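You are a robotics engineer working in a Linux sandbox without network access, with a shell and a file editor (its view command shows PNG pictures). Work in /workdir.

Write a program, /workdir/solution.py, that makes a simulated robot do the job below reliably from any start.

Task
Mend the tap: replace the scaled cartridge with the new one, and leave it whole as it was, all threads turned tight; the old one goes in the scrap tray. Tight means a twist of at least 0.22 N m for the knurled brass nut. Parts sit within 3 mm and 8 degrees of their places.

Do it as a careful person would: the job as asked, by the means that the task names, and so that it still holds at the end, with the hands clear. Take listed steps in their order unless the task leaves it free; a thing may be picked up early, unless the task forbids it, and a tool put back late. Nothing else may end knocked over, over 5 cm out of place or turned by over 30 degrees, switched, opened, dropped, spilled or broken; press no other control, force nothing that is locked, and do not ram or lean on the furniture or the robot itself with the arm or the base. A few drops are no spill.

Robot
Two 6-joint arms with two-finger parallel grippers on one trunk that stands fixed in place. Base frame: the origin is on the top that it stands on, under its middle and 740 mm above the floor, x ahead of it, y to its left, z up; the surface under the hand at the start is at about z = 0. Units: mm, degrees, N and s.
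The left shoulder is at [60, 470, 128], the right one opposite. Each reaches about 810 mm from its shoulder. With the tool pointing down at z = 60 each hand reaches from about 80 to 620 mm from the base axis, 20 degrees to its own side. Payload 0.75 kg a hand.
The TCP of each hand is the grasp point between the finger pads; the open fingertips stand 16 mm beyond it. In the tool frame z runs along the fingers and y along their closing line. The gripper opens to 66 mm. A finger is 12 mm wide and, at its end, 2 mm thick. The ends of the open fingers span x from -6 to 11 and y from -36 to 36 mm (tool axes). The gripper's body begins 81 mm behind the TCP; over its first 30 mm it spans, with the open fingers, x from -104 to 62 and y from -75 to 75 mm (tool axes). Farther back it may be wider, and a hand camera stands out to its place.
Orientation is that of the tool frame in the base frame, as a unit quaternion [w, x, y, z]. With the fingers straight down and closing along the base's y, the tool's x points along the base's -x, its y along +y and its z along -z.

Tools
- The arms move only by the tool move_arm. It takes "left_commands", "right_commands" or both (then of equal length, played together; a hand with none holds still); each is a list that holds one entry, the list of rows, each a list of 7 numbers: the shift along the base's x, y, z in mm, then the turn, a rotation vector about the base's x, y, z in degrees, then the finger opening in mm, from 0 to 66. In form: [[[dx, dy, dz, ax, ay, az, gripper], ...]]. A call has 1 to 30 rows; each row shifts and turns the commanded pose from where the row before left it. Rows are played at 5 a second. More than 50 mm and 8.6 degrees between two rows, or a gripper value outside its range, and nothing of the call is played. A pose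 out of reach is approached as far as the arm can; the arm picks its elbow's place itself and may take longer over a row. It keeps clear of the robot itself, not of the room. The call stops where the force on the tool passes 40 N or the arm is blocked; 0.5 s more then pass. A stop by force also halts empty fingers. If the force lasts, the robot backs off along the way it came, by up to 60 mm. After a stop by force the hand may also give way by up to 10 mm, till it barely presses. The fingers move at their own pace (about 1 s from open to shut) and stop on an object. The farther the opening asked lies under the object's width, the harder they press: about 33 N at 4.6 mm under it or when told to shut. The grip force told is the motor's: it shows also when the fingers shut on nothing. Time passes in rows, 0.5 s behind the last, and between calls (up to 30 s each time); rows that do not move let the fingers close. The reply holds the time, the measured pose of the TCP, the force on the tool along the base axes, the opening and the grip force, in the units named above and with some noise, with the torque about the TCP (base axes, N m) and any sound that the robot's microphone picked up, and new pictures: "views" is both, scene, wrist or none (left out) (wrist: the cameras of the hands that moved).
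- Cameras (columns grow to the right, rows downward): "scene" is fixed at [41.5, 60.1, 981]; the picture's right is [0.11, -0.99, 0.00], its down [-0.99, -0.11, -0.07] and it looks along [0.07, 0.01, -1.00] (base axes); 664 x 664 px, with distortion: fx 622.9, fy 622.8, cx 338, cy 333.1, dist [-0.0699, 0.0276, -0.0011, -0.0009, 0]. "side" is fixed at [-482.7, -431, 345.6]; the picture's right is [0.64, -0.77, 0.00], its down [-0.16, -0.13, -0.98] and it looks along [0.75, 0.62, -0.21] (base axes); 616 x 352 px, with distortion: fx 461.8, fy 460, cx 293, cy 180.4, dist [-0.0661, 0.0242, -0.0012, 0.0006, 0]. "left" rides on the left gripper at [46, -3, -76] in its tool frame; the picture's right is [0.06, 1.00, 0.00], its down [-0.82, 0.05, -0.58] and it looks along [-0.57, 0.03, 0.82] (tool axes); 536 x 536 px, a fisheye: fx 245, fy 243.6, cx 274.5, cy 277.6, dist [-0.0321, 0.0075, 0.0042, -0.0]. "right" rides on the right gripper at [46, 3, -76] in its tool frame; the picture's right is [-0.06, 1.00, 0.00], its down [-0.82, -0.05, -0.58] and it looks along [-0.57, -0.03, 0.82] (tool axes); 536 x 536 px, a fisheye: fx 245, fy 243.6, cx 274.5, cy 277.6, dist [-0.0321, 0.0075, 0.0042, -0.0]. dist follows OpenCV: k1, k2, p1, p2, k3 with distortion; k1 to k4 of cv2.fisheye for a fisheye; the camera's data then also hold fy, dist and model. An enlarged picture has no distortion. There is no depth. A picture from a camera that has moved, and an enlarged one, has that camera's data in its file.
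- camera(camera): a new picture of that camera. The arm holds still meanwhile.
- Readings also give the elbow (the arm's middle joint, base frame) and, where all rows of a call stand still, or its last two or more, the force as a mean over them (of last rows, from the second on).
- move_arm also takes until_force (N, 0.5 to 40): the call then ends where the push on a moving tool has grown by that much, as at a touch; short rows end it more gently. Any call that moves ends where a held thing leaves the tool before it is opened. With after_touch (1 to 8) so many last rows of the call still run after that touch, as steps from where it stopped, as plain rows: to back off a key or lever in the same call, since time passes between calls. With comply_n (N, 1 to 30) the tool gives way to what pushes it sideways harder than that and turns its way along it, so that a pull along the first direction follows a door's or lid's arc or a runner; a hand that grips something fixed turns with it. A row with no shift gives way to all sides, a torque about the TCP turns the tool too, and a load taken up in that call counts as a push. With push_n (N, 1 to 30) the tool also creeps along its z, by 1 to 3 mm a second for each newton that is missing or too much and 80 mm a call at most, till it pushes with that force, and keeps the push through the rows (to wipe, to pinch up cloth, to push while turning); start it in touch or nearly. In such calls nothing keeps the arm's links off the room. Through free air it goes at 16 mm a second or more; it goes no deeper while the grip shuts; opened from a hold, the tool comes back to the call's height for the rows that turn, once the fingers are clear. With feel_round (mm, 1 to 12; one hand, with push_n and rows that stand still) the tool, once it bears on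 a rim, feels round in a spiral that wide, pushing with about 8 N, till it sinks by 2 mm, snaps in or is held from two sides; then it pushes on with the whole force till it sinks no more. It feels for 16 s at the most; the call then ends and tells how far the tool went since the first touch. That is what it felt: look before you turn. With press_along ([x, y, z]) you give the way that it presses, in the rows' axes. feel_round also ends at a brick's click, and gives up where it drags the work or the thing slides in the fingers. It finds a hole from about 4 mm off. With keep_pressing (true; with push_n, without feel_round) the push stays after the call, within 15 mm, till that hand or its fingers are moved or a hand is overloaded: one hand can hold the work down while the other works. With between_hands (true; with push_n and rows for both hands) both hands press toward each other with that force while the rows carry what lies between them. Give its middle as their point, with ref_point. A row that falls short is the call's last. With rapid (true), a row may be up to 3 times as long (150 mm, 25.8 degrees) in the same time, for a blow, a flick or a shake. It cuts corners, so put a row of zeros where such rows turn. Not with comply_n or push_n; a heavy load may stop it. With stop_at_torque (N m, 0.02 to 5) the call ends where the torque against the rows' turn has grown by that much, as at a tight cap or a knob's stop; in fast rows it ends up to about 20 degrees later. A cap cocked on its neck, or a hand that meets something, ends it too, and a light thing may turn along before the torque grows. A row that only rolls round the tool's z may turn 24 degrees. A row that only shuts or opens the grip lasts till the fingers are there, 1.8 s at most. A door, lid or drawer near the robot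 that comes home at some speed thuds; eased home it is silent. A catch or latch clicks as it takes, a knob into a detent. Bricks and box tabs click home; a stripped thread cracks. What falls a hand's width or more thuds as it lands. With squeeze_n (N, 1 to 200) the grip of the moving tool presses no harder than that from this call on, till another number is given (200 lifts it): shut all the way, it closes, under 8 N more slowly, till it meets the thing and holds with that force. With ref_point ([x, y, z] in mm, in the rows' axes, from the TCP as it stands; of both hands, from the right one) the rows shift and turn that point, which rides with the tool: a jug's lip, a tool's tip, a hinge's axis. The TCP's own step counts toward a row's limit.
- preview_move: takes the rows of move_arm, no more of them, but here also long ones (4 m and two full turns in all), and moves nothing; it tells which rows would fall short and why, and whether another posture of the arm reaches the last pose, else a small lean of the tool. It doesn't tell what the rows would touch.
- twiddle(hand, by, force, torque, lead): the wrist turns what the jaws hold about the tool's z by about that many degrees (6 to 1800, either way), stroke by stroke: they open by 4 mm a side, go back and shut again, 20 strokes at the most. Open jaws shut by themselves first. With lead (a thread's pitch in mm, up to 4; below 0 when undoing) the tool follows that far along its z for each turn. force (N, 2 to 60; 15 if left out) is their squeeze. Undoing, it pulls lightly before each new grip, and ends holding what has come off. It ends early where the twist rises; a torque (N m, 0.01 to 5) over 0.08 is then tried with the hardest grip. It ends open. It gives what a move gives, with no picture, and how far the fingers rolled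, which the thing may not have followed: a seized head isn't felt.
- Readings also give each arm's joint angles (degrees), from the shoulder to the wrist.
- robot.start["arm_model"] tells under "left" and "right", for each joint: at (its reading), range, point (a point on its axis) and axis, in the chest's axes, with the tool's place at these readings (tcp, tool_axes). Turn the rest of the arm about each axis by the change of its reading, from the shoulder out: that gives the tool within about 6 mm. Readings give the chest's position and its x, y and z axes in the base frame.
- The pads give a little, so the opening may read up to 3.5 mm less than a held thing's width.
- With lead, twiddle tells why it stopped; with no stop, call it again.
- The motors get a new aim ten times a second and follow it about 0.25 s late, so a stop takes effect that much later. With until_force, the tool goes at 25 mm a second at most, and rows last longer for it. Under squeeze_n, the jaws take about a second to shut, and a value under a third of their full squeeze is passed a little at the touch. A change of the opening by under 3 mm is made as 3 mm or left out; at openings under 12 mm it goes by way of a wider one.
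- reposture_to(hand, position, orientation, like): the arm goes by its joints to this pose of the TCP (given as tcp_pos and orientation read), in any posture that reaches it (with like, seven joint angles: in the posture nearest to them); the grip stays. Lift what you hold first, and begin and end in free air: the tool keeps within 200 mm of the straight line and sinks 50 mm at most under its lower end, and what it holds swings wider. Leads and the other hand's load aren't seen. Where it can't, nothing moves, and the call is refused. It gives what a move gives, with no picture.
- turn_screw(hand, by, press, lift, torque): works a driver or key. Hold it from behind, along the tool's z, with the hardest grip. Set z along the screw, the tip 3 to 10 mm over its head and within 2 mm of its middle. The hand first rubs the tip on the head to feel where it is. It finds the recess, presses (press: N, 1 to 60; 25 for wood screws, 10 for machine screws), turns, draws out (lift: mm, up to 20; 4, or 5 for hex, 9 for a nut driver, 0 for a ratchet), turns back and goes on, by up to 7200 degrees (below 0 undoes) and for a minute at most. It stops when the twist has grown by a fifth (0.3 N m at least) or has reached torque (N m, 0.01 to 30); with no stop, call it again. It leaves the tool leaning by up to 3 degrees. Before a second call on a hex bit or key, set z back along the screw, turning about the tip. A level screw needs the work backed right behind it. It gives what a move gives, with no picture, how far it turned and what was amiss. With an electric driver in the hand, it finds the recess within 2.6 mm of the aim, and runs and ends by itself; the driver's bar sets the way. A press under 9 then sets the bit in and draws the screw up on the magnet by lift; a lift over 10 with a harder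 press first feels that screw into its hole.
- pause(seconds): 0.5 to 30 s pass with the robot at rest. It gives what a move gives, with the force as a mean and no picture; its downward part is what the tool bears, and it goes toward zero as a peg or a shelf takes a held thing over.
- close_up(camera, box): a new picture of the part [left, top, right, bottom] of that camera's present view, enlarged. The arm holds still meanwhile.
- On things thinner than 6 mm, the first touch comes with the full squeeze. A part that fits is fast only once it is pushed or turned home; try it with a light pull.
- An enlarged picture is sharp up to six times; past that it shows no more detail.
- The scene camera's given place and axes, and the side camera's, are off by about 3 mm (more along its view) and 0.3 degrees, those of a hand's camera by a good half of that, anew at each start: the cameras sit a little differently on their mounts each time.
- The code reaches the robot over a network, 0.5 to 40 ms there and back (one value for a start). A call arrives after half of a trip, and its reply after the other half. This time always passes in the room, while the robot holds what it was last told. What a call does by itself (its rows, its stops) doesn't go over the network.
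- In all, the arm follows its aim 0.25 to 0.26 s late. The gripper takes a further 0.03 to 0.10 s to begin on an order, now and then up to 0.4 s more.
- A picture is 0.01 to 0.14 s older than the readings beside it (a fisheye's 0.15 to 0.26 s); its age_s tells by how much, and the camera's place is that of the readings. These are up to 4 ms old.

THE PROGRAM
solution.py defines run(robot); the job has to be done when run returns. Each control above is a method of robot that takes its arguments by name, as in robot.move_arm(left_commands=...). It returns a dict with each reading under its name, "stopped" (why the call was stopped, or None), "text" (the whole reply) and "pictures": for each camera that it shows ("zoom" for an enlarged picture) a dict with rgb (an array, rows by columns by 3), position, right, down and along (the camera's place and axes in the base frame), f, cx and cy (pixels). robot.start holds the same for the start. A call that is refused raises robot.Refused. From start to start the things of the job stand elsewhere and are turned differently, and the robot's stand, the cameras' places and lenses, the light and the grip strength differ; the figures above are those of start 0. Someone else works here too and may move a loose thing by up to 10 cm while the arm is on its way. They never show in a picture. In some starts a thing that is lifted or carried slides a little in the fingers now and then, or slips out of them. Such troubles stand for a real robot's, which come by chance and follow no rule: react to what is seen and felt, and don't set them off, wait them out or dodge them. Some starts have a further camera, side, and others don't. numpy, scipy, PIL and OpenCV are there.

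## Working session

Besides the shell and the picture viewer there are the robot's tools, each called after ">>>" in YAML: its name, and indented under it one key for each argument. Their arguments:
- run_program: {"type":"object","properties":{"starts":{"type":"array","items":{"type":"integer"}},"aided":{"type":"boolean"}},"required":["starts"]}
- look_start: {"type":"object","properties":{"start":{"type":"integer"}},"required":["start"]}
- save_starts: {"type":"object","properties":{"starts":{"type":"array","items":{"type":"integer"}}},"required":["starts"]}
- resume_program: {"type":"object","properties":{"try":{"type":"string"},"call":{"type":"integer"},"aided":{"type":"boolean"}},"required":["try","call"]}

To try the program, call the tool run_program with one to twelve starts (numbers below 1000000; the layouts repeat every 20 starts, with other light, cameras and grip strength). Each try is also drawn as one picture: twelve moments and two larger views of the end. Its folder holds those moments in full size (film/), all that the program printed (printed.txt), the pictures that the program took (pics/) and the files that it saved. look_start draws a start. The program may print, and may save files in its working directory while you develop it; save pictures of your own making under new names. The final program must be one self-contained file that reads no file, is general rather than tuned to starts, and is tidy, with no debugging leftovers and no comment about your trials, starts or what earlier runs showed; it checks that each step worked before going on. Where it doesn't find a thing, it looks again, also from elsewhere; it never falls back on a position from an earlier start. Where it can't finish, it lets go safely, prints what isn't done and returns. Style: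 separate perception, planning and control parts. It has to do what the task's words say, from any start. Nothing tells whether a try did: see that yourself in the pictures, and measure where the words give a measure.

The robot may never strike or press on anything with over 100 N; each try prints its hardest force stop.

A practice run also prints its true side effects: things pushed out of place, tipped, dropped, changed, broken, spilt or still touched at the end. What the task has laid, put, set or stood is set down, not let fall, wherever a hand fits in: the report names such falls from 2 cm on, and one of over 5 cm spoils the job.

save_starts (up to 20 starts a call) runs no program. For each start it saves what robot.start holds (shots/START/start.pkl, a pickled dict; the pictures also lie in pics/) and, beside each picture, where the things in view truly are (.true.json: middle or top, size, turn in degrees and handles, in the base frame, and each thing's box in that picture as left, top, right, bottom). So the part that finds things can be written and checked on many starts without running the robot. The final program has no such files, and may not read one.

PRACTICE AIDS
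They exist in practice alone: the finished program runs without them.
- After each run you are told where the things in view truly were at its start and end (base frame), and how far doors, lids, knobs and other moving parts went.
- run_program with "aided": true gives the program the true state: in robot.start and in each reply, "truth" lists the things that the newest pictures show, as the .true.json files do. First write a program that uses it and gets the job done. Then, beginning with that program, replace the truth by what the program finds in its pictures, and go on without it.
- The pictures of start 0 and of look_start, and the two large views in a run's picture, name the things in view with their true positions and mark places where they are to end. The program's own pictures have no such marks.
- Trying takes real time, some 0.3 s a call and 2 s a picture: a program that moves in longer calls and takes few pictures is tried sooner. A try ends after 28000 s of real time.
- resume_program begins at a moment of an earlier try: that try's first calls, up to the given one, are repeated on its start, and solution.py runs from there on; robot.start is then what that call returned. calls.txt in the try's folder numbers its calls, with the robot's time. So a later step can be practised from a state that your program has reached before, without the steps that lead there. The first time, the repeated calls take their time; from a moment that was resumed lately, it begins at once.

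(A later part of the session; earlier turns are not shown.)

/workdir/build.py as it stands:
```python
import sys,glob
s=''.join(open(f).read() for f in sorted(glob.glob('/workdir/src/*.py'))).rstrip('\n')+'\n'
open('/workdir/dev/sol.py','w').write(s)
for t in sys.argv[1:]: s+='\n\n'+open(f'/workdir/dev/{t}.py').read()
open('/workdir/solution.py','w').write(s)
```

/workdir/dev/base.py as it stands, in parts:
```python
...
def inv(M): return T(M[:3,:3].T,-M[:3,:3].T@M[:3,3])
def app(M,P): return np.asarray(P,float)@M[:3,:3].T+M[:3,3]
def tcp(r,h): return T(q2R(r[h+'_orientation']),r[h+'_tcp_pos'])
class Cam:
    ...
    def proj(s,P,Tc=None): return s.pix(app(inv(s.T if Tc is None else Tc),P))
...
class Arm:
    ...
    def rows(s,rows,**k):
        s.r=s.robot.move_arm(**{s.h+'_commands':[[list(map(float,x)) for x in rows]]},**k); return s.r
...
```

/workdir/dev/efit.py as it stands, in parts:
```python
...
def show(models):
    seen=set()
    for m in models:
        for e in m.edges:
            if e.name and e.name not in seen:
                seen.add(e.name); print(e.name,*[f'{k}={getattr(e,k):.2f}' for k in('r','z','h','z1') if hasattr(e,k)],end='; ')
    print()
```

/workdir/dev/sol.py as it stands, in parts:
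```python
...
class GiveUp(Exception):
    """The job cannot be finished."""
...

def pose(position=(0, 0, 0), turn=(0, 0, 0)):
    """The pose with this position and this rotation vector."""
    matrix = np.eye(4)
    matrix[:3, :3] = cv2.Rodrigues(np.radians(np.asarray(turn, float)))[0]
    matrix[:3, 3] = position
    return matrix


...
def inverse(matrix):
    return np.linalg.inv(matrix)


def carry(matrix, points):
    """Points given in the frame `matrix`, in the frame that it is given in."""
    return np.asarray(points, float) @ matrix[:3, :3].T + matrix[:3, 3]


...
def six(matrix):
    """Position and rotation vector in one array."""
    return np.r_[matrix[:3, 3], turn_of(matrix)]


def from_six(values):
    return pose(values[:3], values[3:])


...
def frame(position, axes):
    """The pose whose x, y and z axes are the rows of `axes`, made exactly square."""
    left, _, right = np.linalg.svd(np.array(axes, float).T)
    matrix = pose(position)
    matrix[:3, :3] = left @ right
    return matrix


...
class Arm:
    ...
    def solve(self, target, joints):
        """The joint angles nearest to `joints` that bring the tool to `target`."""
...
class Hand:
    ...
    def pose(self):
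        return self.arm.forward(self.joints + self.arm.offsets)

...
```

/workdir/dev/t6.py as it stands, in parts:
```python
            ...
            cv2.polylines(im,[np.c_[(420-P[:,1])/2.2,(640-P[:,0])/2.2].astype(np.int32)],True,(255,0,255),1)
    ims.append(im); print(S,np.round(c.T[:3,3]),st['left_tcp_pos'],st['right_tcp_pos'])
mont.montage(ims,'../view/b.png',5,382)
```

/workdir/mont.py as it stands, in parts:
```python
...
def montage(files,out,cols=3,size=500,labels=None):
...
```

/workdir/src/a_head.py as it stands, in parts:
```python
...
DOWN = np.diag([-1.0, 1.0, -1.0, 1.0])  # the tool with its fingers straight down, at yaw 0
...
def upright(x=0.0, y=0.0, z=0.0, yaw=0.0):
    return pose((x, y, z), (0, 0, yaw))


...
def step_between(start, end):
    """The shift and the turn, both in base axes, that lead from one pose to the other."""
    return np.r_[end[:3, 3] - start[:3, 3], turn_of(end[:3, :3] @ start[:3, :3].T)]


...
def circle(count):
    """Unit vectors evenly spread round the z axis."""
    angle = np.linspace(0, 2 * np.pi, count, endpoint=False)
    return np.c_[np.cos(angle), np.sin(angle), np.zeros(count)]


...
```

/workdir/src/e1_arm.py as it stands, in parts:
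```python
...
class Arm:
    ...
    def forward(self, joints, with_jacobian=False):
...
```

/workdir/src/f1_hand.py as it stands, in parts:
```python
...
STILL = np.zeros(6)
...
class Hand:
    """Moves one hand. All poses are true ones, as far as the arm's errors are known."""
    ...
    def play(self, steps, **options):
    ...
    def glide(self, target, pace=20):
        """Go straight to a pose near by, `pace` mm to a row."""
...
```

```bash
cd /workdir; cat > dev/x1.py <<'E'
import pickle
np.set_printoptions(precision=2,suppress=True,linewidth=220)
def run(robot):
    h=Hand(robot,'left'); h.glide(upright(260,470,320,0)@DOWN,35); h.glide(upright(200,150,220,-60)@DOWN,35)
    q0=h.joints.copy(); cmd=q0.copy(); L=[]
    def go(*ds):
        st=[]
        for d in ds:
            a=h.arm.forward(cmd); cmd[:]+=d; st.append(step_between(a,h.arm.forward(cmd)))
        h.play(st+[STILL]); L.append(np.r_[cmd-q0,h.joints-q0])
    u=np.array([1,1,-1,1,1,1.])
    go(*[u*.5]*4)
    for i in range(14): go(u*.1)
    for i in range(26): go(-u*.1)
    for d in(.3,.3,.3,.3,.5,.5,.5,.5,1,1,1): go(-u*d)
    for d in(2,2,2,2): go(u*d)
    for d in(-2,2,-2,2): go(*[u*d/4]*4)
    for d in(-2,2,-2,2): go(*[u*d/16]*16)
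    for d in(.2,.2,.2,.2,-.2,-.2,-.2,-.2): go(u*d-u*2,0*u,*[u*.5]*4)
    L=np.array(L)
    for l in L: print(f'{l[0]:6.2f}',l[6:]*u,' lag',(l[:6]-l[6:])*u)
E
python build.py x1
```

```text
(no output)
```

>>> run_program:
  starts: [3]

```text
start 3: the program ran to its end; ended at 95 s after 74 calls; force stops 0; side effects: none; picture: runs/023_start3/film.png
truly, at the start (base frame, mm): cartridge middle [189.0, -22.0, 43.0], turned 65.0 degrees; chrome dome cover middle [221.0, 100.0, 87.0], turned -180.0 degrees; chrome tap lever middle [221.0, 132.0, 135.0], turned 180.0 degrees; scrap tray top [258.0, -172.0, 4.0], turned -111.0 degrees; tap leaflet middle [522.0, 313.0, 133.0], turned -108.0 degrees; scrap tray middle [258.0, -172.0, 15.0], turned -111.0 degrees
truly, at the end (base frame, mm): cartridge middle [189.0, -22.0, 43.0], turned 65.0 degrees; chrome dome cover middle [221.0, 100.0, 87.0], turned -180.0 degrees; chrome tap lever middle [221.0, 132.0, 135.0], turned 180.0 degrees; scrap tray top [258.0, -172.0, 4.0], turned -111.0 degrees; scrap tray middle [258.0, -172.0, 15.0], turned -111.0 degrees; tap leaflet middle [522.0, 313.0, 133.0], turned -108.0 degrees
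 0.42]  lag [-0.49 -1.24 -0.73 -0.13  0.66 -0.22]
 -0.10 [ 0.63  1.39  0.9  -0.15 -0.52  0.23]  lag [-0.73 -1.49 -1.    0.05  0.42 -0.33]
 -0.40 [ 0.26  0.91  0.4  -0.4  -1.06 -0.22]  lag [-0.66 -1.31 -0.8   0.    0.66 -0.18]
 -0.90 [-0.06  0.4  -0.15 -1.09 -1.47 -0.5 ]  lag [-0.84 -1.3  -0.75  0.19  0.57 -0.4 ]
 -1.40 [-0.76 -0.09 -0.84 -1.26 -2.13 -1.18]  lag [-0.64 -1.31 -0.56 -0.14  0.73 -0.22]
 -1.90 [-1.14 -0.46 -1.15 -1.84 -2.51 -1.51]  lag [-0.76 -1.44 -0.75 -0.06  0.61 -0.39]
 -2.40 [-1.39 -0.92 -1.35 -2.48 -2.79 -1.62]  lag [-1.01 -1.48 -1.05  0.08  0.39 -0.78]
 -3.40 [-2.69 -1.74 -2.1  -3.27 -3.63 -3.25]  lag [-0.71 -1.66 -1.3  -0.13  0.23 -0.15]
 -4.40 [-4.01 -3.   -3.43 -4.21 -4.93 -4.35]  lag [-0.39 -1.4  -0.97 -0.19  0.53 -0.05]
 -5.40 [-4.78 -4.2  -4.62 -5.37 -5.86 -5.03]  lag [-0.62 -1.2  -0.78 -0.03  0.46 -0.37]
 -3.40 [-2.96 -3.11 -3.61 -3.76 -4.16 -3.53]  lag [-0.44 -0.29  0.21  0.36  0.76  0.13]
 -1.40 [-1.17 -0.99 -1.21 -1.39 -1.81 -1.75]  lag [-0.23 -0.41 -0.19 -0.01  0.41  0.35]
  0.60 [ 0.77  1.06  0.71  0.47 -0.12  0.34]  lag [-0.17 -0.46 -0.11  0.13  0.72  0.26]
  2.60 [2.81 3.07 2.69 2.24 1.85 2.17]  lag [-0.21 -0.47 -0.09  0.36  0.75  0.43]
  0.60 [1.17 1.98 1.59 0.75 0.21 0.57]  lag [-0.57 -1.38 -0.99 -0.15  0.39  0.03]
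  2.60 [2.74 2.95 2.76 2.17 1.95 2.11]  lag [-0.14 -0.35 -0.16  0.43  0.65  0.49]
  0.60 [1.4  2.06 1.75 0.5  0.33 0.87]  lag [-0.8  -1.46 -1.15  0.1   0.27 -0.27]
  2.60 [2.67 2.82 2.79 2.26 2.04 2.2 ]  lag [-0.07 -0.22 -0.19  0.34  0.56  0.4 ]
  0.60 [1.39 2.03 1.8  0.41 0.49 0.86]  lag [-0.79 -1.43 -1.2   0.19  0.11 -0.26]
  2.60 [2.72 3.23 3.13 2.22 2.28 2.25]  lag [-0.12 -0.63 -0.53  0.38  0.32  0.35]
  0.60 [1.15 2.14 1.99 0.64 0.68 0.72]  lag [-0.55 -1.54 -1.39 -0.04 -0.08 -0.12]
  2.60 [2.76 3.09 3.04 2.25 2.17 2.4 ]  lag [-0.16 -0.49 -0.44  0.35  0.43  0.2 ]
  2.80 [2.86 3.26 3.24 2.48 2.31 2.39]  lag [-0.06 -0.46 -0.44  0.32  0.49  0.41]
  3.00 [3.06 3.55 3.55 2.87 2.61 2.69]  lag [-0.06 -0.55 -0.55  0.13  0.39  0.31]
  3.20 [3.21 3.63 3.57 2.87 2.69 3.  ]  lag [-0.01 -0.43 -0.37  0.33  0.51  0.2 ]
  3.40 [3.71 3.65 3.53 2.97 2.71 3.18]  lag [-0.31 -0.25 -0.13  0.43  0.69  0.22]
  3.20 [3.38 3.69 3.72 2.88 2.78 3.02]  lag [-0.18 -0.49 -0.52  0.32  0.42  0.18]
  3.00 [3.16 3.23 3.04 2.65 2.3  2.94]  lag [-0.16 -0.23 -0.04  0.35  0.7   0.06]
  2.80 [2.76 3.09 2.89 2.63 2.16 2.22]  lag [ 0.04 -0.29 -0.09  0.17  0.64  0.58]
  2.60 [2.54 2.79 2.6  2.24 2.03 2.33]  lag [ 0.06 -0.19  0.    0.36  0.57  0.27]
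```

```bash
cd /workdir; head -42 runs/023_start3/printed.txt | cut -c1-46
```

```text
  2.00 [2.12 2.09 2.03 1.71 1.55 1.65]  lag [-
  2.10 [2.25 2.19 2.07 1.72 1.49 1.79]  lag [-
  2.20 [2.44 2.69 2.71 1.83 2.13 1.98]  lag [-
  2.30 [2.64 2.67 2.66 1.84 2.09 2.18]  lag [-
  2.40 [2.63 2.73 2.82 2.18 2.07 2.17]  lag [-
  2.50 [2.65 2.74 2.83 2.18 2.07 2.19]  lag [-
  2.60 [2.83 3.12 3.3  2.3  2.65 2.37]  lag [-
  2.70 [2.98 3.16 3.28 2.31 2.59 2.52]  lag [-
  2.80 [2.98 3.17 3.3  2.31 2.6  2.52]  lag [-
  2.90 [3.03 3.44 3.44 2.87 2.6  2.56]  lag [-
  3.00 [3.02 3.46 3.47 2.87 2.61 2.55]  lag [-
  3.10 [3.3  3.49 3.49 2.79 2.68 2.83]  lag [-
  3.20 [3.34 3.75 3.61 2.92 2.87 2.81]  lag [-
  3.30 [3.34 3.77 3.64 2.92 2.87 2.82]  lag [-
  3.40 [3.55 3.78 3.67 3.01 2.98 3.03]  lag [-
  3.30 [3.57 3.77 3.65 3.01 2.96 3.04]  lag [-
  3.20 [3.57 3.83 3.81 3.01 3.07 3.05]  lag [-
  3.10 [3.56 3.85 3.86 3.01 3.1  3.04]  lag [-
  3.00 [3.57 3.8  3.78 2.88 2.73 3.04]  lag [-
  2.90 [3.55 3.8  3.78 2.88 2.73 3.02]  lag [-
  2.80 [3.23 3.8  3.78 2.87 2.74 2.87]  lag [-
  2.70 [3.21 3.82 3.78 2.65 2.45 2.84]  lag [-
  2.60 [3.19 3.74 3.69 2.58 2.35 2.82]  lag [-
  2.50 [2.98 3.76 3.69 2.56 2.35 2.61]  lag [-
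  2.40 [2.82 3.82 3.56 2.39 2.14 2.45]  lag [-
  2.30 [2.62 3.81 3.55 2.38 2.15 2.25]  lag [-
  2.20 [2.59 3.73 3.45 2.31 2.04 2.21]  lag [-
  2.10 [2.43 3.6  3.26 2.3  1.98 2.05]  lag [-
  2.00 [2.24 3.59 3.28 2.29 2.02 1.86]  lag [-
  1.90 [2.22 3.31 2.94 1.93 1.51 1.75]  lag [-
  1.80 [2.22 3.29 2.92 1.93 1.51 1.74]  lag [-
  1.70 [2.22 3.02 2.76 1.86 1.54 1.75]  lag [-
  1.60 [2.18 2.87 2.61 1.79 1.44 1.71]  lag [-
  1.50 [1.96 2.88 2.59 1.78 1.42 1.49]  lag [-
  1.40 [1.79 2.58 2.31 1.58 1.   1.32]  lag [-
  1.30 [1.62 2.54 2.29 1.57 1.04 1.15]  lag [-
  1.20 [1.53 2.44 2.2  1.5  0.95 1.06]  lag [-
  1.10 [1.55 2.43 2.02 0.93 0.79 1.1 ]  lag [-
  1.00 [1.54 2.34 1.9  0.95 0.59 1.09]  lag [-
  0.90 [1.53 2.36 1.96 0.86 0.7  1.08]  lag [-
  0.80 [1.37 2.23 1.91 0.87 0.62 0.93]  lag [-
  0.50 [1.17 1.89 1.44 0.52 0.04 0.89]  lag [-
```

```bash
cd /workdir/dev; rm -f ../view/b.png; python - <<'E'
from base import *
import sys; sys.path.insert(0,'..'); import mont
ims=[];lb=[]
for S in(3,8):
    D=pickle.load(open(f'../runs/022_start{S}/data.pkl','rb'))
    for d in D['data']:
        c=Cam(d['zoom']); im=c.rgb[...,::-1].copy(); Tt=tcp(d['rr'],d['side']); o=d['rr'][d['side']+'_opening']
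        print(S,d['side'],o,d['zoom']['f'],d['zoom']['cx'],d['zoom']['cy'],(inv(Tt)@c.T)[:3,3],d['zoom']['right'])
        for s in(-1,1):
            for x in(-6,6):
                u=c.proj(app(Tt,[x,s*o/2,16])); cv2.circle(im,tuple(u.astype(int)),2,(255,0,255),-1)
        ims.append((255*(im/255.)**.6).astype(np.uint8)); lb.append(f"{S} {d['side']} {o}")
mont.montage(ims[:9],'../view/b.png',3,536,lb)
E
```

```text
3 left 66.1 405.0 266.6 222.2 [ 45.74576704  -2.58785276 -75.21128782] [0.9982 0.058  0.008 ]
3 left 36.0 405.0 266.6 222.2 [ 45.7231112   -2.39399341 -75.32871894] [0.9986 0.0514 0.004 ]
3 left 14.0 405.0 266.6 222.2 [ 45.81905353  -2.44533284 -75.33561363] [0.9987 0.0503 0.0084]
3 right 66.1 405.0 266.6 222.2 [ 45.54239524   3.74077078 -76.06633204] [-0.998   0.0638 -0.0049]
3 right 36.0 405.0 266.6 222.2 [ 45.52591369   3.1086631  -76.21231788] [-0.9981  0.0614 -0.009 ]
3 right 14.0 405.0 266.6 222.2 [ 45.65032148   3.43290469 -76.45909569] [-0.9982  0.0599 -0.0092]
8 left 66.0 405.0 266.6 222.2 [ 46.12080938  -2.19306354 -75.50815462] [0.9983 0.0582 0.0029]
8 left 36.0 405.0 266.6 222.2 [ 46.22315872  -1.71609407 -75.54465315] [0.9985 0.0554 0.0021]
8 left 14.0 405.0 266.6 222.2 [ 46.12316072  -1.71581039 -75.54521851] [0.9985 0.0551 0.0019]
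8 right 66.0 405.0 266.6 222.2 [ 47.04986871   3.5441617  -76.08520731] [-0.9979  0.0635 -0.0052]
8 right 36.0 405.0 266.6 222.2 [ 46.93668231   3.71835319 -76.14677737] [-0.9979  0.0632 -0.0053]
8 right 14.0 405.0 266.6 222.2 [ 46.93668231   3.71835319 -76.14677737] [-0.998   0.0629 -0.0053]
```

View /workdir/view/b.png

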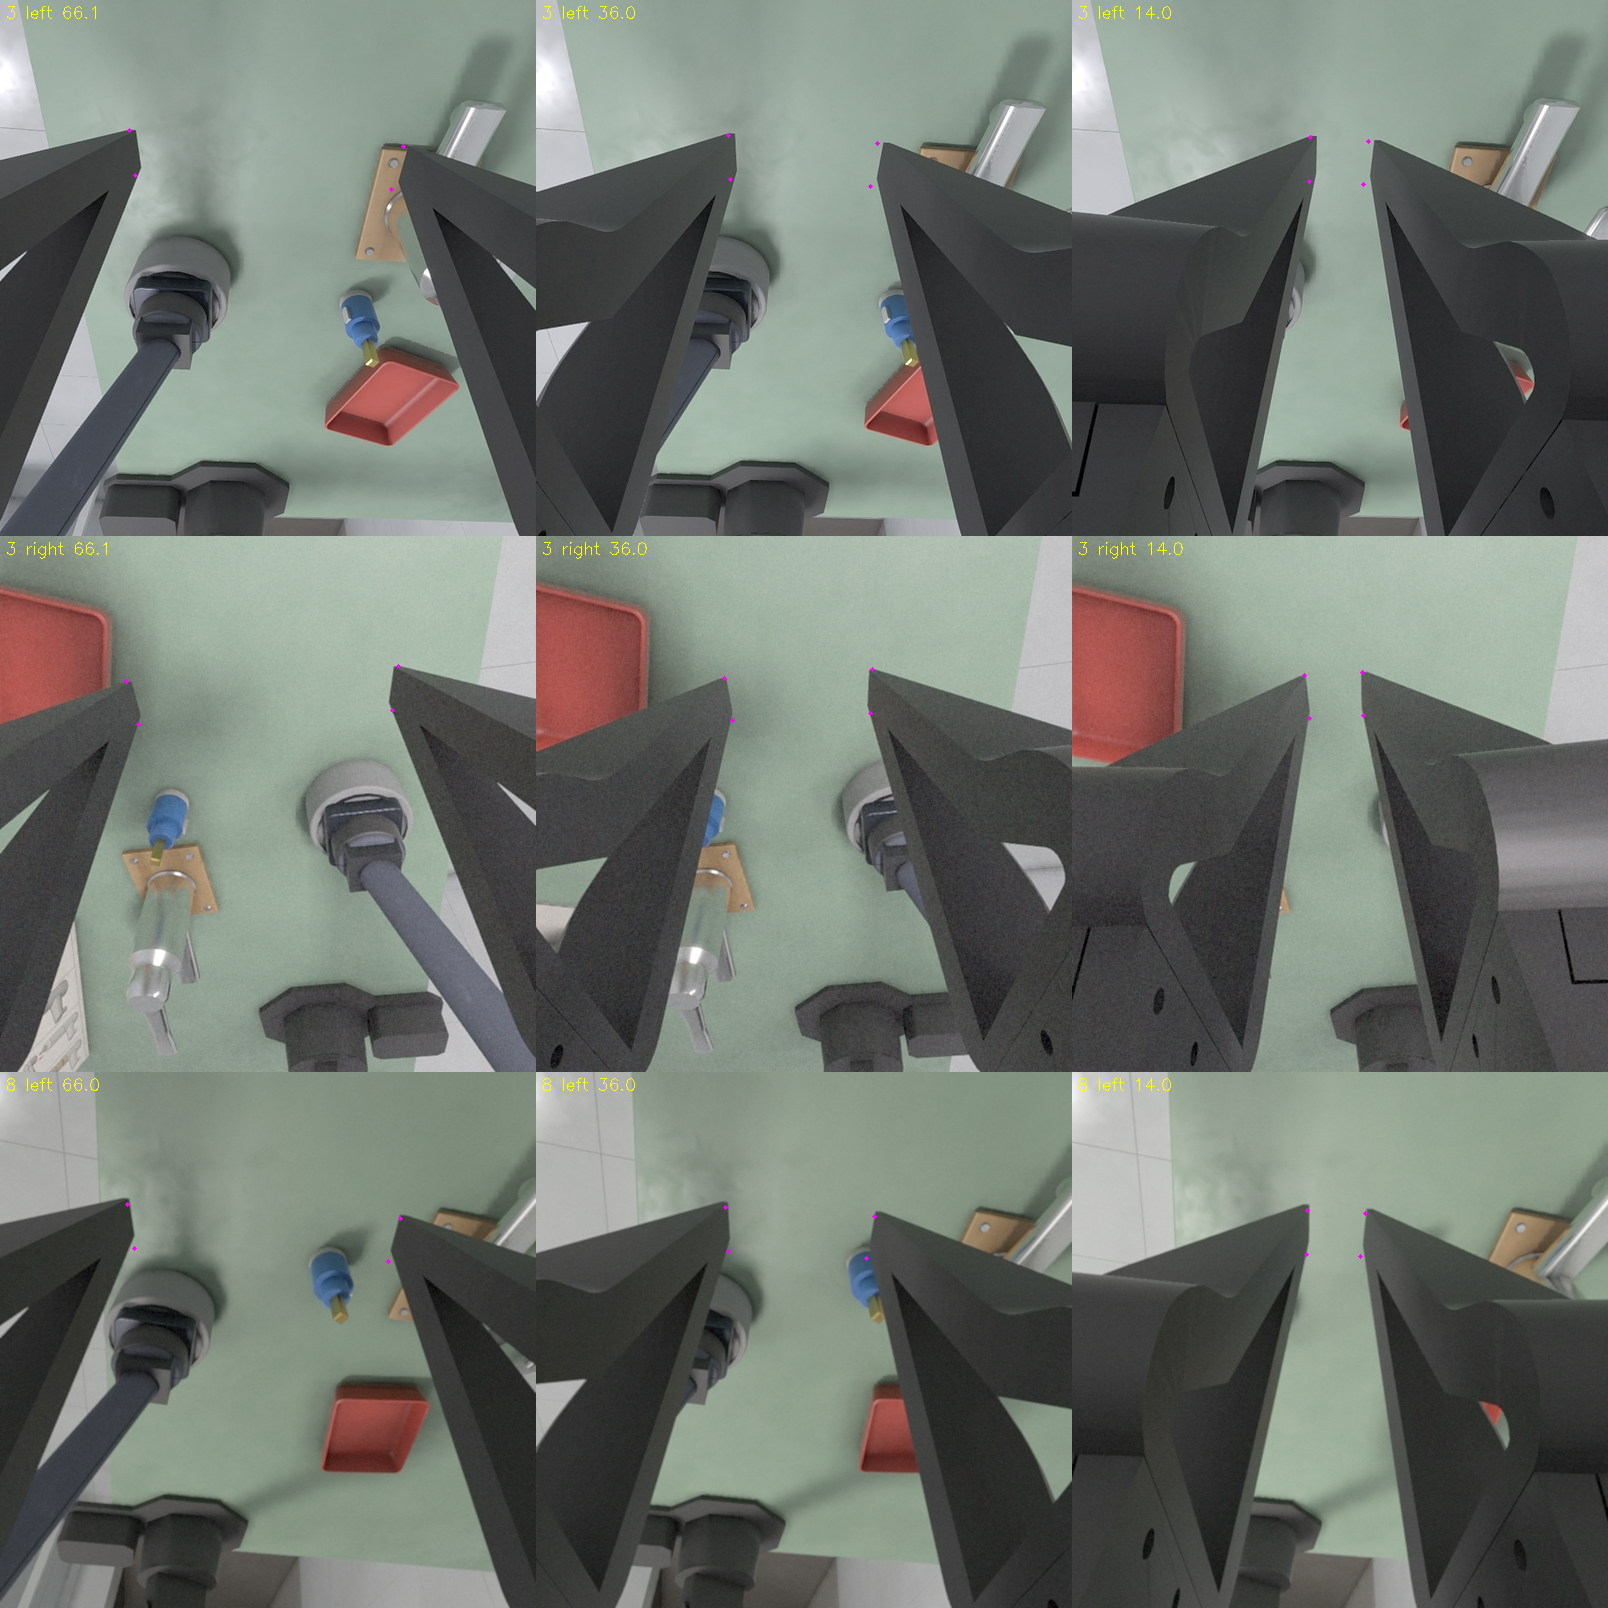

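```bash
cd /workdir; cat > src/c1_shapes.py <<'E'
# ======================================================================================
# What the things look like
# ======================================================================================

# How an edge shows: by any contrast, or by what lies inside it being warmer, bluer, redder or
# darker than what lies outside.
ANY, WARM, BLUE, RED, DARK = range(5)
TINTS = np.array([[0, 0, 0], [1, -0.3, -0.7], [-0.8, -0.2, 1], [1, -0.8, -0.2], [0, 0, 0]])


@dataclass
class Rim:
    """A level circle. Like all edges it is traced as points, tangents and outward directions."""
    radius: float
    z: float
    cue: int = ANY
    centre: tuple = (0, 0)
    count: int = 60
    hole: bool = False

    def trace(self, eye):
        out = circle(self.count)
        points = out * self.radius + [*self.centre, self.z]
        return points, np.cross([0, 0, 1], out), -out if self.hole else out


@dataclass
class Wall:
    """The two sides of a standing cylinder, as the eye sees them."""
    radius: float
    low: float
    high: float
    cue: int = ANY
    count: int = 10

    def trace(self, eye):
        half = np.arccos(min(self.radius / np.hypot(*eye[:2]), 1))
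        angle = np.repeat(np.arctan2(eye[1], eye[0]) + np.array([-half, half]), self.count)
        out = np.c_[np.cos(angle), np.sin(angle), np.zeros_like(angle)]
        points = out * self.radius
        points[:, 2] = np.tile(np.linspace(self.low, self.high, self.count), 2)
        return points, np.tile([0.0, 0, 1], (len(out), 1)), out


@dataclass
class Line:
    """A straight edge. With `drop` it tops a side face, whose foot shows to an eye before it."""
    start: tuple
    end: tuple
    out: tuple
    cue: int = ANY
    count: int = 12
    drop: float = 0.0

    def trace(self, eye):
        points = np.linspace(self.start, self.end, self.count, dtype=float)
        if (eye - points[0]) @ self.out > 0:
            points[:, 2] -= self.drop
        along = points[-1] - points[0]
        along /= np.linalg.norm(along)
        return points, np.tile(along, (self.count, 1)), np.tile(self.out, (self.count, 1))


def rectangle(half_x, half_y, z, cue, count, drop=0.0, share=0.92):
    """The middle parts of the four sides of a level rectangle."""
    x, y = share * half_x, share * half_y
    return [line for s in (-1, 1) for line in (
        Line((s * half_x, -y, z), (s * half_x, y, z), (s, 0, 0), cue, count, drop),
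        Line((-x, s * half_y, z), (x, s * half_y, z), (0, s, 0), cue, count, drop))]


def lathe(heights, radii, bore=None):
    """The test whether points lie well inside a turned body with this profile."""
    def inside(points):
        radius, z = np.hypot(points[..., 0], points[..., 1]), points[..., 2]
        solid = (radius < np.interp(z, heights, radii, -1, -1) - 0.5) & (z < heights[-1] - 0.4)
        return solid if bore is None else solid & (radius > np.interp(z, heights, bore) + 0.5)
    return inside


def bar(half_width, near, far, middle, slope, half_height):
    """The test whether points lie inside a bar that rises along y."""
    def inside(points):
        x, y, z = np.moveaxis(points, -1, 0)
        return ((np.abs(x) < half_width) & (y > near) & (y < far)
                & (np.abs(z - middle - slope * y) < half_height))
    return inside


@dataclass
class Shape:
    """Edges that show in pictures, and the solids that may hide them."""
    edges: list
    solids: list = field(default_factory=list)

    def outline(self, eye, hiders=()):
        """Points, tangents, outward directions and cues of the edges that the eye can see.

        `hiders` are other shapes, each with the pose that leads from this frame into its own.
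        """
        traces = [edge.trace(eye) for edge in self.edges]
        points, tangents, outward = (np.concatenate(column) for column in zip(*traces))
        cues = np.repeat([edge.cue for edge in self.edges], [len(trace[0]) for trace in traces])
        length = np.linalg.norm(eye - points, axis=1)
        depths = np.r_[np.arange(0.6, 10, 0.6), np.arange(10, 200, 2.0)]
        rays = points + (eye - points) * np.minimum(depths[:, None] / length, 1)[..., None]
        seen = np.ones(len(points), bool)
        for shape, into in [(self, np.eye(4)), *hiders]:
            local = carry(into, rays)
            for inside in shape.solids:
                seen &= ~inside(local).any(axis=0)
        return points[seen], tangents[seen], outward[seen], cues[seen]


@dataclass
class Patch:
    """A level region that speaks for a thing (or, with a weight below 0, against it) by colour."""
    z: float
    colours: str
    weight: float
    region: callable


def annulus(inner, outer):
    return lambda x, y: (np.hypot(x, y) >= inner) & (np.hypot(x, y) < outer)


def box(half_x, near, far):
    return lambda x, y: (np.abs(x) < half_x) & (y > near) & (y < far)


def without(region, *holes):
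    return lambda x, y: region(x, y) & ~np.any([hole(x, y) for hole in holes], axis=0)


E
cat > src/d1_view.py <<'E'
# ======================================================================================
# Perception
# ======================================================================================

# Colours as log(red / green) and log(blue / green), counted from those of the table top.
PALETTE = {"table": (0, 0), "grey": (0.2, 0.13), "beige": (0.36, -0.02), "wood": (0.48, -0.2),
           "brass": (0.42, -0.6), "red": (1.05, 0.09), "blue": (-0.3, 0.6)}


class View:
    """A picture, and how points project into it."""

    def __init__(self, picture):
        self.rgb = picture["rgb"]
        self.pose = frame(picture["position"], [picture[k] for k in ("right", "down", "along")])
        self.focal = np.array([picture["f"], picture.get("fy", picture["f"])])
        self.centre = np.array([picture["cx"], picture["cy"]])
        self.lens, self.dist = picture.get("model"), picture.get("dist")
        self.size = np.array(self.rgb.shape[1::-1])
        self.table_colour = None
        self.blind = []  # wedges behind fingers, as inward normals of planes through the camera

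    def pixels(self, local):
        """Where points that are given in the camera's frame show."""
        x, y, z = np.moveaxis(np.asarray(local, float), -1, 0)
        k = self.dist
        if self.lens == "fisheye":
            radius = np.hypot(x, y) + 1e-9
            angle = np.arctan2(radius, z)
            gain = angle * np.polyval([*k[::-1], 1], angle ** 2) / radius
            x, y = x * gain, y * gain
        else:
            x, y = x / np.maximum(z, 1e-3), y / np.maximum(z, 1e-3)
            if self.lens:
                r2 = np.minimum(x * x + y * y, 2)
                gain = np.polyval([k[4], k[1], k[0], 1], r2)
                x, y = (x * gain + 2 * k[2] * x * y + k[3] * (r2 + 2 * x * x),
                        y * gain + 2 * k[3] * x * y + k[2] * (r2 + 2 * y * y))
        return np.stack([x, y], axis=-1) * self.focal + self.centre

    def shows(self, local):
        pixels = self.pixels(local)
        shown = (local[..., 2] > 10) & np.all((pixels > 3) & (pixels < self.size - 4), axis=-1)
        if self.lens == "fisheye":
            shown &= np.linalg.norm(pixels - self.centre, axis=-1) < self.size[0] / 2 - 8
        for normals in self.blind:
            shown &= np.any(local @ normals.T < 0, axis=-1)
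        return shown

    def sample(self, image, points):
        """The values of an image where a grid of points shows; 0 where they do not."""
        local = carry(inverse(self.pose), points)
        pixels = np.where(self.shows(local)[..., None], self.pixels(local), -9)
        return cv2.remap(image, pixels.astype(np.float32), None, cv2.INTER_LINEAR)

    @cached_property
    def smooth(self):
        return cv2.GaussianBlur(self.rgb.astype(np.float32), (0, 0), 0.7)

    @cached_property
    def chroma(self):
        logs = np.log(cv2.GaussianBlur(self.smooth, (0, 0), 0.8) + 6)
        return logs[..., [0, 2]] - logs[..., [1]]

    @cached_property
    def shares(self):
        """For each colour of the palette, how much each pixel is of that colour."""
        distance = np.stack([np.square(self.chroma - self.table_colour - colour).sum(axis=-1)
                             for colour in PALETTE.values()])
        weight = np.exp((distance.min(axis=0) - distance) / 0.012)
        return dict(zip(PALETTE, (weight / weight.sum(axis=0)).astype(np.float32)))

    def share(self, colours):
        return sum(self.shares[name] for name in colours.split())


def level_grid(centre, reach, step, z):
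    """A square grid of points; its rows run along x and its columns along y."""
    span = step * np.arange(-int(reach / step), int(reach / step) + 1)
    x, y = np.meshgrid(centre[0] + span, centre[1] + span, indexing="ij")
    return np.stack([x, y, np.full_like(x, z, dtype=float)], axis=-1)


def table_colour(view):
    """The commonest colour where the view shows the table before the robot."""
    colours = view.sample(view.chroma, level_grid((100, 0), 330, 5, 0)).reshape(-1, 2)
    colours = colours[colours[:, 0] < -0.05]
    if not len(colours):
        raise GiveUp("a camera does not show the table")
    colour = np.median(colours, axis=0)
    for radius in (0.2, 0.1, 0.06):
        colour = np.median(colours[np.linalg.norm(colours - colour, axis=1) < radius], axis=0)
    return colour


def search(view, thing, centre, reach, floor=0.0, allowed=None):
    """Where, within `reach` of `centre`, the colours fit the thing best: a score and a pose."""
    step = thing.extent / 30
    inner = level_grid((0, 0), thing.extent, step, 0)[..., :2]
    grids = [level_grid(centre, reach + thing.extent, step, floor + p.z) for p in thing.patches]
    planes = [view.sample(view.share(p.colours), grid) for p, grid in zip(thing.patches, grids)]
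    places = grids[0][..., :2]
    possible = np.linalg.norm(places - centre[:2], axis=-1) <= reach
    if allowed:
        possible &= allowed(places)
    best = (-np.inf, None)
    for yaw in thing.yaws:
        x, y = np.moveaxis(inner @ upright(yaw=yaw)[:2, :2], -1, 0)
        score = np.where(possible, 0.0, -np.inf)
        for patch, plane in zip(thing.patches, planes):
            mask = patch.region(x, y).astype(np.float32)
            score += cv2.filter2D(plane, -1, mask * (patch.weight / mask.sum()))
        peak = np.unravel_index(score.argmax(), score.shape)
        if score[peak] > best[0]:
            best = (score[peak], upright(*places[peak], floor, yaw))
    return best


@dataclass
class Match:
    """A shape fitted to a view: its pose, how sharply that is known, and how well edges agree."""
    pose: np.ndarray
    information: np.ndarray
    support: float


def edges_across(view, pixels, normals, cues, reach):
    """The four clearest edges across each outline point: their offsets and their strengths."""
    limit = int(reach.max()) + 4
    offsets = np.arange(-limit, limit + 0.1, 0.5)
    across = pixels[:, None] + offsets[:, None] * normals[:, None]
    sideways = normals[:, None, ::-1] * [-1, 1]
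    profile = np.mean([cv2.remap(view.smooth, (across + k * sideways).astype(np.float32), None,
                                 cv2.INTER_LINEAR, borderMode=cv2.BORDER_REPLICATE)
                       for k in (-1.5, 0, 1.5)], axis=0)
    light = profile.mean(axis=-1) + 12
    fall = (profile[:, :-4] - profile[:, 4:]) / cv2.blur(light, (13, 1))[:, 2:-2, None]
    dimming = fall.mean(axis=-1)
    contrast = np.sqrt(dimming ** 2 + 6 * np.square(fall - dimming[..., None]).sum(axis=-1))
    tint = (profile / light[..., None] * TINTS[cues][:, None]).sum(axis=-1)
    response = np.select([cues[:, None] == ANY, cues[:, None] == DARK], [contrast, -dimming],
                         tint[:, :-4] - tint[:, 4:]).clip(0)
    before, here, after = response[:, :-2], response[:, 1:-1], response[:, 2:]
    offsets = offsets[3:-3]
    height = here * ((here > before) & (here >= after) & (np.abs(offsets) <= reach[:, None]))
    exact = offsets + 0.25 * np.clip((before - after) / (before - 2 * here + after - 1e-9), -1, 1)
    clearest = np.argsort(-height, axis=1)[:, :4]
    exact, height = (np.take_along_axis(values, clearest, axis=1) for values in (exact, height))
    return exact, height ** 2 / (height ** 2 + 0.07 ** 2)


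def measure_outline(view, shape, placed, covariance, hiders, least_reach):
    """How the outline's points move with the pose, and the edges found across each of them."""
    to_camera = inverse(view.pose) @ placed
    hiders = [(other, inverse(where) @ placed) for other, where in hiders]
    traced = shape.outline(inverse(to_camera)[:3, 3], hiders)
    shown = view.shows(carry(to_camera, traced[0]))
    if shown.sum() < 15:
        return None
    points, tangents, outward, cues = (column[shown] for column in traced)
    pixels = view.pixels(carry(to_camera, points))

    def image_of(direction):
        return (view.pixels(carry(to_camera, points + 0.01 * direction)) - pixels) / 0.01

    normals = image_of(tangents)[:, ::-1] * [-1, 1]
    normals /= np.linalg.norm(normals, axis=1, keepdims=True) + 1e-12
    normals[(image_of(outward) * normals).sum(axis=1) < 0] *= -1
    by_shift = np.stack([(image_of(axis) * normals).sum(axis=1) for axis in np.eye(3)], axis=1)
    jacobian = np.c_[by_shift, np.radians(np.cross(points, by_shift))]
    reach = np.clip(2.5 * np.sqrt((jacobian @ covariance * jacobian).sum(axis=1)), least_reach, 30)
    return jacobian, *edges_across(view, pixels, normals, cues, reach)


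def agree(jacobian, offsets, strengths, so_far, prior, changes, widths):
    """Draw each trial change of pose to the edges near it; give the best, with its quality."""
    def likelihood(width):
        miss = offsets - (changes @ jacobian.T)[..., None]
        return strengths * np.exp(-0.5 * np.square(miss / width))

    for width in widths:
        near = likelihood(width)
        weight = near / (near.sum(axis=-1, keepdims=True) + 0.15) / max(width, 1) ** 2
        information = (jacobian.T * weight.sum(axis=-1)[:, None]) @ jacobian
        pull = (weight * offsets).sum(axis=-1) @ jacobian - prior @ so_far
        changes = np.linalg.solve(information + prior, pull[..., None])[..., 0]
    support = likelihood(widths[-1]).max(axis=-1)
    total = changes + so_far
    best = np.argmax(support.sum(axis=1) - (total @ prior * total).sum(axis=1))
    return changes[best], information[best], support[best].mean()


def match(view, shape, guess, covariance, hiders=()):
    """Fit a shape to the edges in a view, from a guess of its pose that is this uncertain."""
    prior, placed = np.linalg.inv(covariance), guess
    random = np.random.default_rng(0)
    for trials, least_reach, widths in ((60, 4, (6, 5, 4, 3, 3, 2, 2, 1.5, 1.5, 1, 1)),
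                                        (10, 4, (2, 2, 1.5, 1, 1, 0.8, 0.8)),
                                        (0, 2.5, (1, 1, 0.8, 0.8, 0.8))):
        measured = measure_outline(view, shape, placed, covariance, hiders, least_reach)
        if measured is None:
            return Match(guess, np.zeros((6, 6)), 0.0)
        changes = np.vstack([np.zeros(6), random.multivariate_normal(STILL, covariance, trials)])
        change, information, support = agree(*measured, six(inverse(guess) @ placed), prior,
                                             changes, widths)
        placed = placed @ from_six(change)
        covariance = np.linalg.inv(information / 25 + prior)
    return Match(placed, information, support)


E
cat > dev/tools.py <<'E'
import sys,os,pickle,glob,json; sys.path.insert(0,'/workdir'); sys.path.insert(0,'/workdir/dev')
from sol import *
import sol,mont
np.set_printoptions(precision=2,suppress=True,linewidth=190)
def overlay(view,items,S=1,gamma=.75):
    im=(255*(view.rgb[...,::-1]/255.)**gamma).astype(np.uint8); im=cv2.resize(im,None,fx=S,fy=S,interpolation=cv2.INTER_CUBIC)
    for k,it in enumerate(items):
        shape,placed=it[:2]; hid=it[2] if len(it)>2 else ()
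        tc=inverse(view.pose)@placed; P=shape.outline(inverse(tc)[:3,3],[(o,inverse(w)@placed) for o,w in hid])[0]; L=carry(tc,P); L=L[view.shows(L)]
        for u in view.pixels(L): cv2.circle(im,tuple(np.round(((u+.5)*S-.5)*8).astype(int).tolist()),8,[(255,0,255),(0,255,255),(255,255,0)][k%3],-1,cv2.LINE_AA,3)
    return im
def save(ims,cols,size,labels=None,f='b'):
    p=f'/workdir/view/{f}.png'
    if os.path.exists(p): os.remove(p)
    mont.montage(ims,p,cols,size,labels or ['']*len(ims))
def rtool(r,s):
    M=pose(r[s+'_tcp_pos']); M[:3,:3]=Rotation.from_quat(np.roll(r[s+'_orientation'],-1)).as_matrix(); return M
def gfit(build,p0,sig,rounds=((12,(6,4,3,2)),(6,(3,2,1.5)),(3,(1.5,1,1)),(3,(1,.7,.7)))):
    """build(p) -> [(view, shape, placed, hiders)]"""
    p0=np.array(p0,float); p=p0.copy(); info=np.diag(1/np.array(sig,float)**2)
    for reach,widths in rounds:
        items=build(p); var=[build(p+1e-3*e) for e in np.eye(len(p))]; rows=[]; own=[]
        for i,(v,sh,pl,hid) in enumerate(items):
            tc=inverse(v.pose)@pl; eye=inverse(tc)[:3,3]
            P,Tn,O,cue=Shape(sh.edges).outline(eye); V=sh.outline(eye,[(o,inverse(w)@pl) for o,w in hid])[0]
            g=np.repeat(np.arange(len(sh.edges)),[len(e.trace(eye)[0]) for e in sh.edges])
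            vis=set(map(tuple,V)); ok=np.array([tuple(x) in vis for x in P])&v.shows(carry(tc,P))
            if ok.sum()<3: continue
            f=lambda X:v.pixels(carry(tc,X[ok])); uv=f(P); n=(f(P+.01*Tn)-uv)[:,::-1]*[-1,1]; n/=np.linalg.norm(n,axis=1)[:,None]+1e-12
            n[((f(P+.01*O)-uv)*n).sum(1)<0]*=-1; A=np.zeros((len(uv),len(p)))
            for k,it in enumerate(var):
                v2,s2,p2,_=it[i]
                if np.array_equal(p2,pl) and s2.edges==sh.edges: continue
                t2=inverse(v.pose)@p2; P2=np.concatenate([e.trace(eye)[0] for e in s2.edges]); A[:,k]=((v.pixels(carry(t2,P2[ok]))-uv)*n).sum(1)/1e-3
            rows.append((A,*edges_across(v,uv,n,cue[ok],np.full(len(uv),float(reach))),g[ok],np.full(len(uv),i)))
        A,pos,st,g,vi=[np.concatenate(x) for x in zip(*rows)]; x=np.zeros(len(p))
        for sg in np.repeat(widths,2):
            l=st*np.exp(-.5*((pos-(A@x)[:,None])/sg)**2); w=l/(l.sum(-1,keepdims=True)+.15)/max(sg,1)**2
            H=A.T@(A*w.sum(1)[:,None])+info; x=np.linalg.solve(H,A.T@(w*pos).sum(1)-info@(p-p0))
        p+=x
    s=l.max(1)
    print('edge support',np.array([s[g==k].mean() if (g==k).any() else -1 for k in range(g.max()+1)])); print('view support',np.array([s[vi==k].mean() for k in np.unique(vi)]))
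    return p,np.sqrt(np.diag(np.linalg.inv(H)))
E
cat > dev/f1.py <<'E'
from tools import *
V=[];H=0
for S in(3,8,13,17,6,2):
    D=pickle.load(open(f'../runs/022_start{S}/data.pkl','rb'))
    for d in D['data']:
        s=d['side']; nominal=inverse(rtool(D['start'],s))@View(D['start']['pictures'][s]).pose
        v=View(d['zoom']); v.pose=np.eye(4); V.append((v,nominal,round(d['rr'][s+'_opening']),H+(s=='right')))
    H+=2
def fingers(o,p):
    e=[]
    for s in(-1,1):
        y=lambda t:s*(o/2+t)
        e+=[Line((p[0],y(p[1]),14),(p[2],y(p[3]),-4),(1,0,1),DARK,16),Line((-3,y(p[8]),p[4]),(5,y(p[8]),p[5]),(0,-s,0),DARK,12),Line((p[6],y(p[9]),13),(p[7],y(p[9]),-12),(-.2,-s,0),DARK,16)]
    return Shape(e)
def build(p): return [(v,fingers(o,p),inverse(m@from_six(p[10+6*h:16+6*h])),()) for v,m,o,h in V]
p0=np.r_[6,3,7,11,16,16,-5,-8,0,0,np.zeros(6*H)]
p,sd=gfit(build,p0,np.r_[[3]*8,1,1,np.tile([1.8]*3+[.2]*3,H)],((20,(12,9,6,4)),(12,(6,4,3,2)),(6,(3,2,1.5)),(3,(1.5,1,1)),(3,(1,.7,.7))))
print(p[:10],sd[:10]); print(p[10:].reshape(-1,6)); print(sd[10:16])
save([overlay(v,[(s,m)]) for v,s,m,_ in build(p)[:6]],3,536)
E
python build.py; cd dev; python f1.py
```

```text
edge support [0.27 0.71 0.5  0.27 0.69 0.51]
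view support [0.62 0.4  0.32 0.57 0.43 0.34 0.71 0.33 0.34 0.69 0.42 0.32 0.79 0.43 0.32 0.7  0.41 0.32 0.75 0.41 0.33 0.7  0.4  0.35 0.77 0.32 0.3  0.75 0.4  0.33 0.73 0.41 0.29 0.64 0.36 0.32]
[ 4.16 10.62  9.87  7.7  15.24 16.16 -5.07 -8.65 -0.02  1.53] [0.53 0.11 0.52 0.1  0.54 0.54 0.5  0.5  0.02 0.02]
[[ 0.47 -1.58 -1.27  0.14 -0.16  0.19]
 [-0.13 -0.32 -4.14  0.23  0.04 -0.15]
 [ 1.23 -1.09 -1.89  0.13  0.1   0.03]
 [ 1.34  1.05 -1.3   0.05  0.32 -0.1 ]
 [ 1.55  1.03 -1.82 -0.04  0.04 -0.02]
 [ 0.56  1.43 -1.32 -0.03  0.17 -0.25]
 [ 0.04  0.52  1.03 -0.12 -0.07  0.13]
 [ 1.68 -0.05  2.79 -0.03  0.19 -0.39]
 [-0.22  1.24  2.66 -0.19 -0.08  0.2 ]
 [-0.44 -1.99  5.25 -0.14 -0.07 -0.08]
 [ 1.47 -0.41  2.53 -0.12  0.2  -0.08]
 [-0.46  0.2  -2.09  0.1   0.19  0.09]]
[0.24 0.56 0.51 0.17 0.13 0.06]
```

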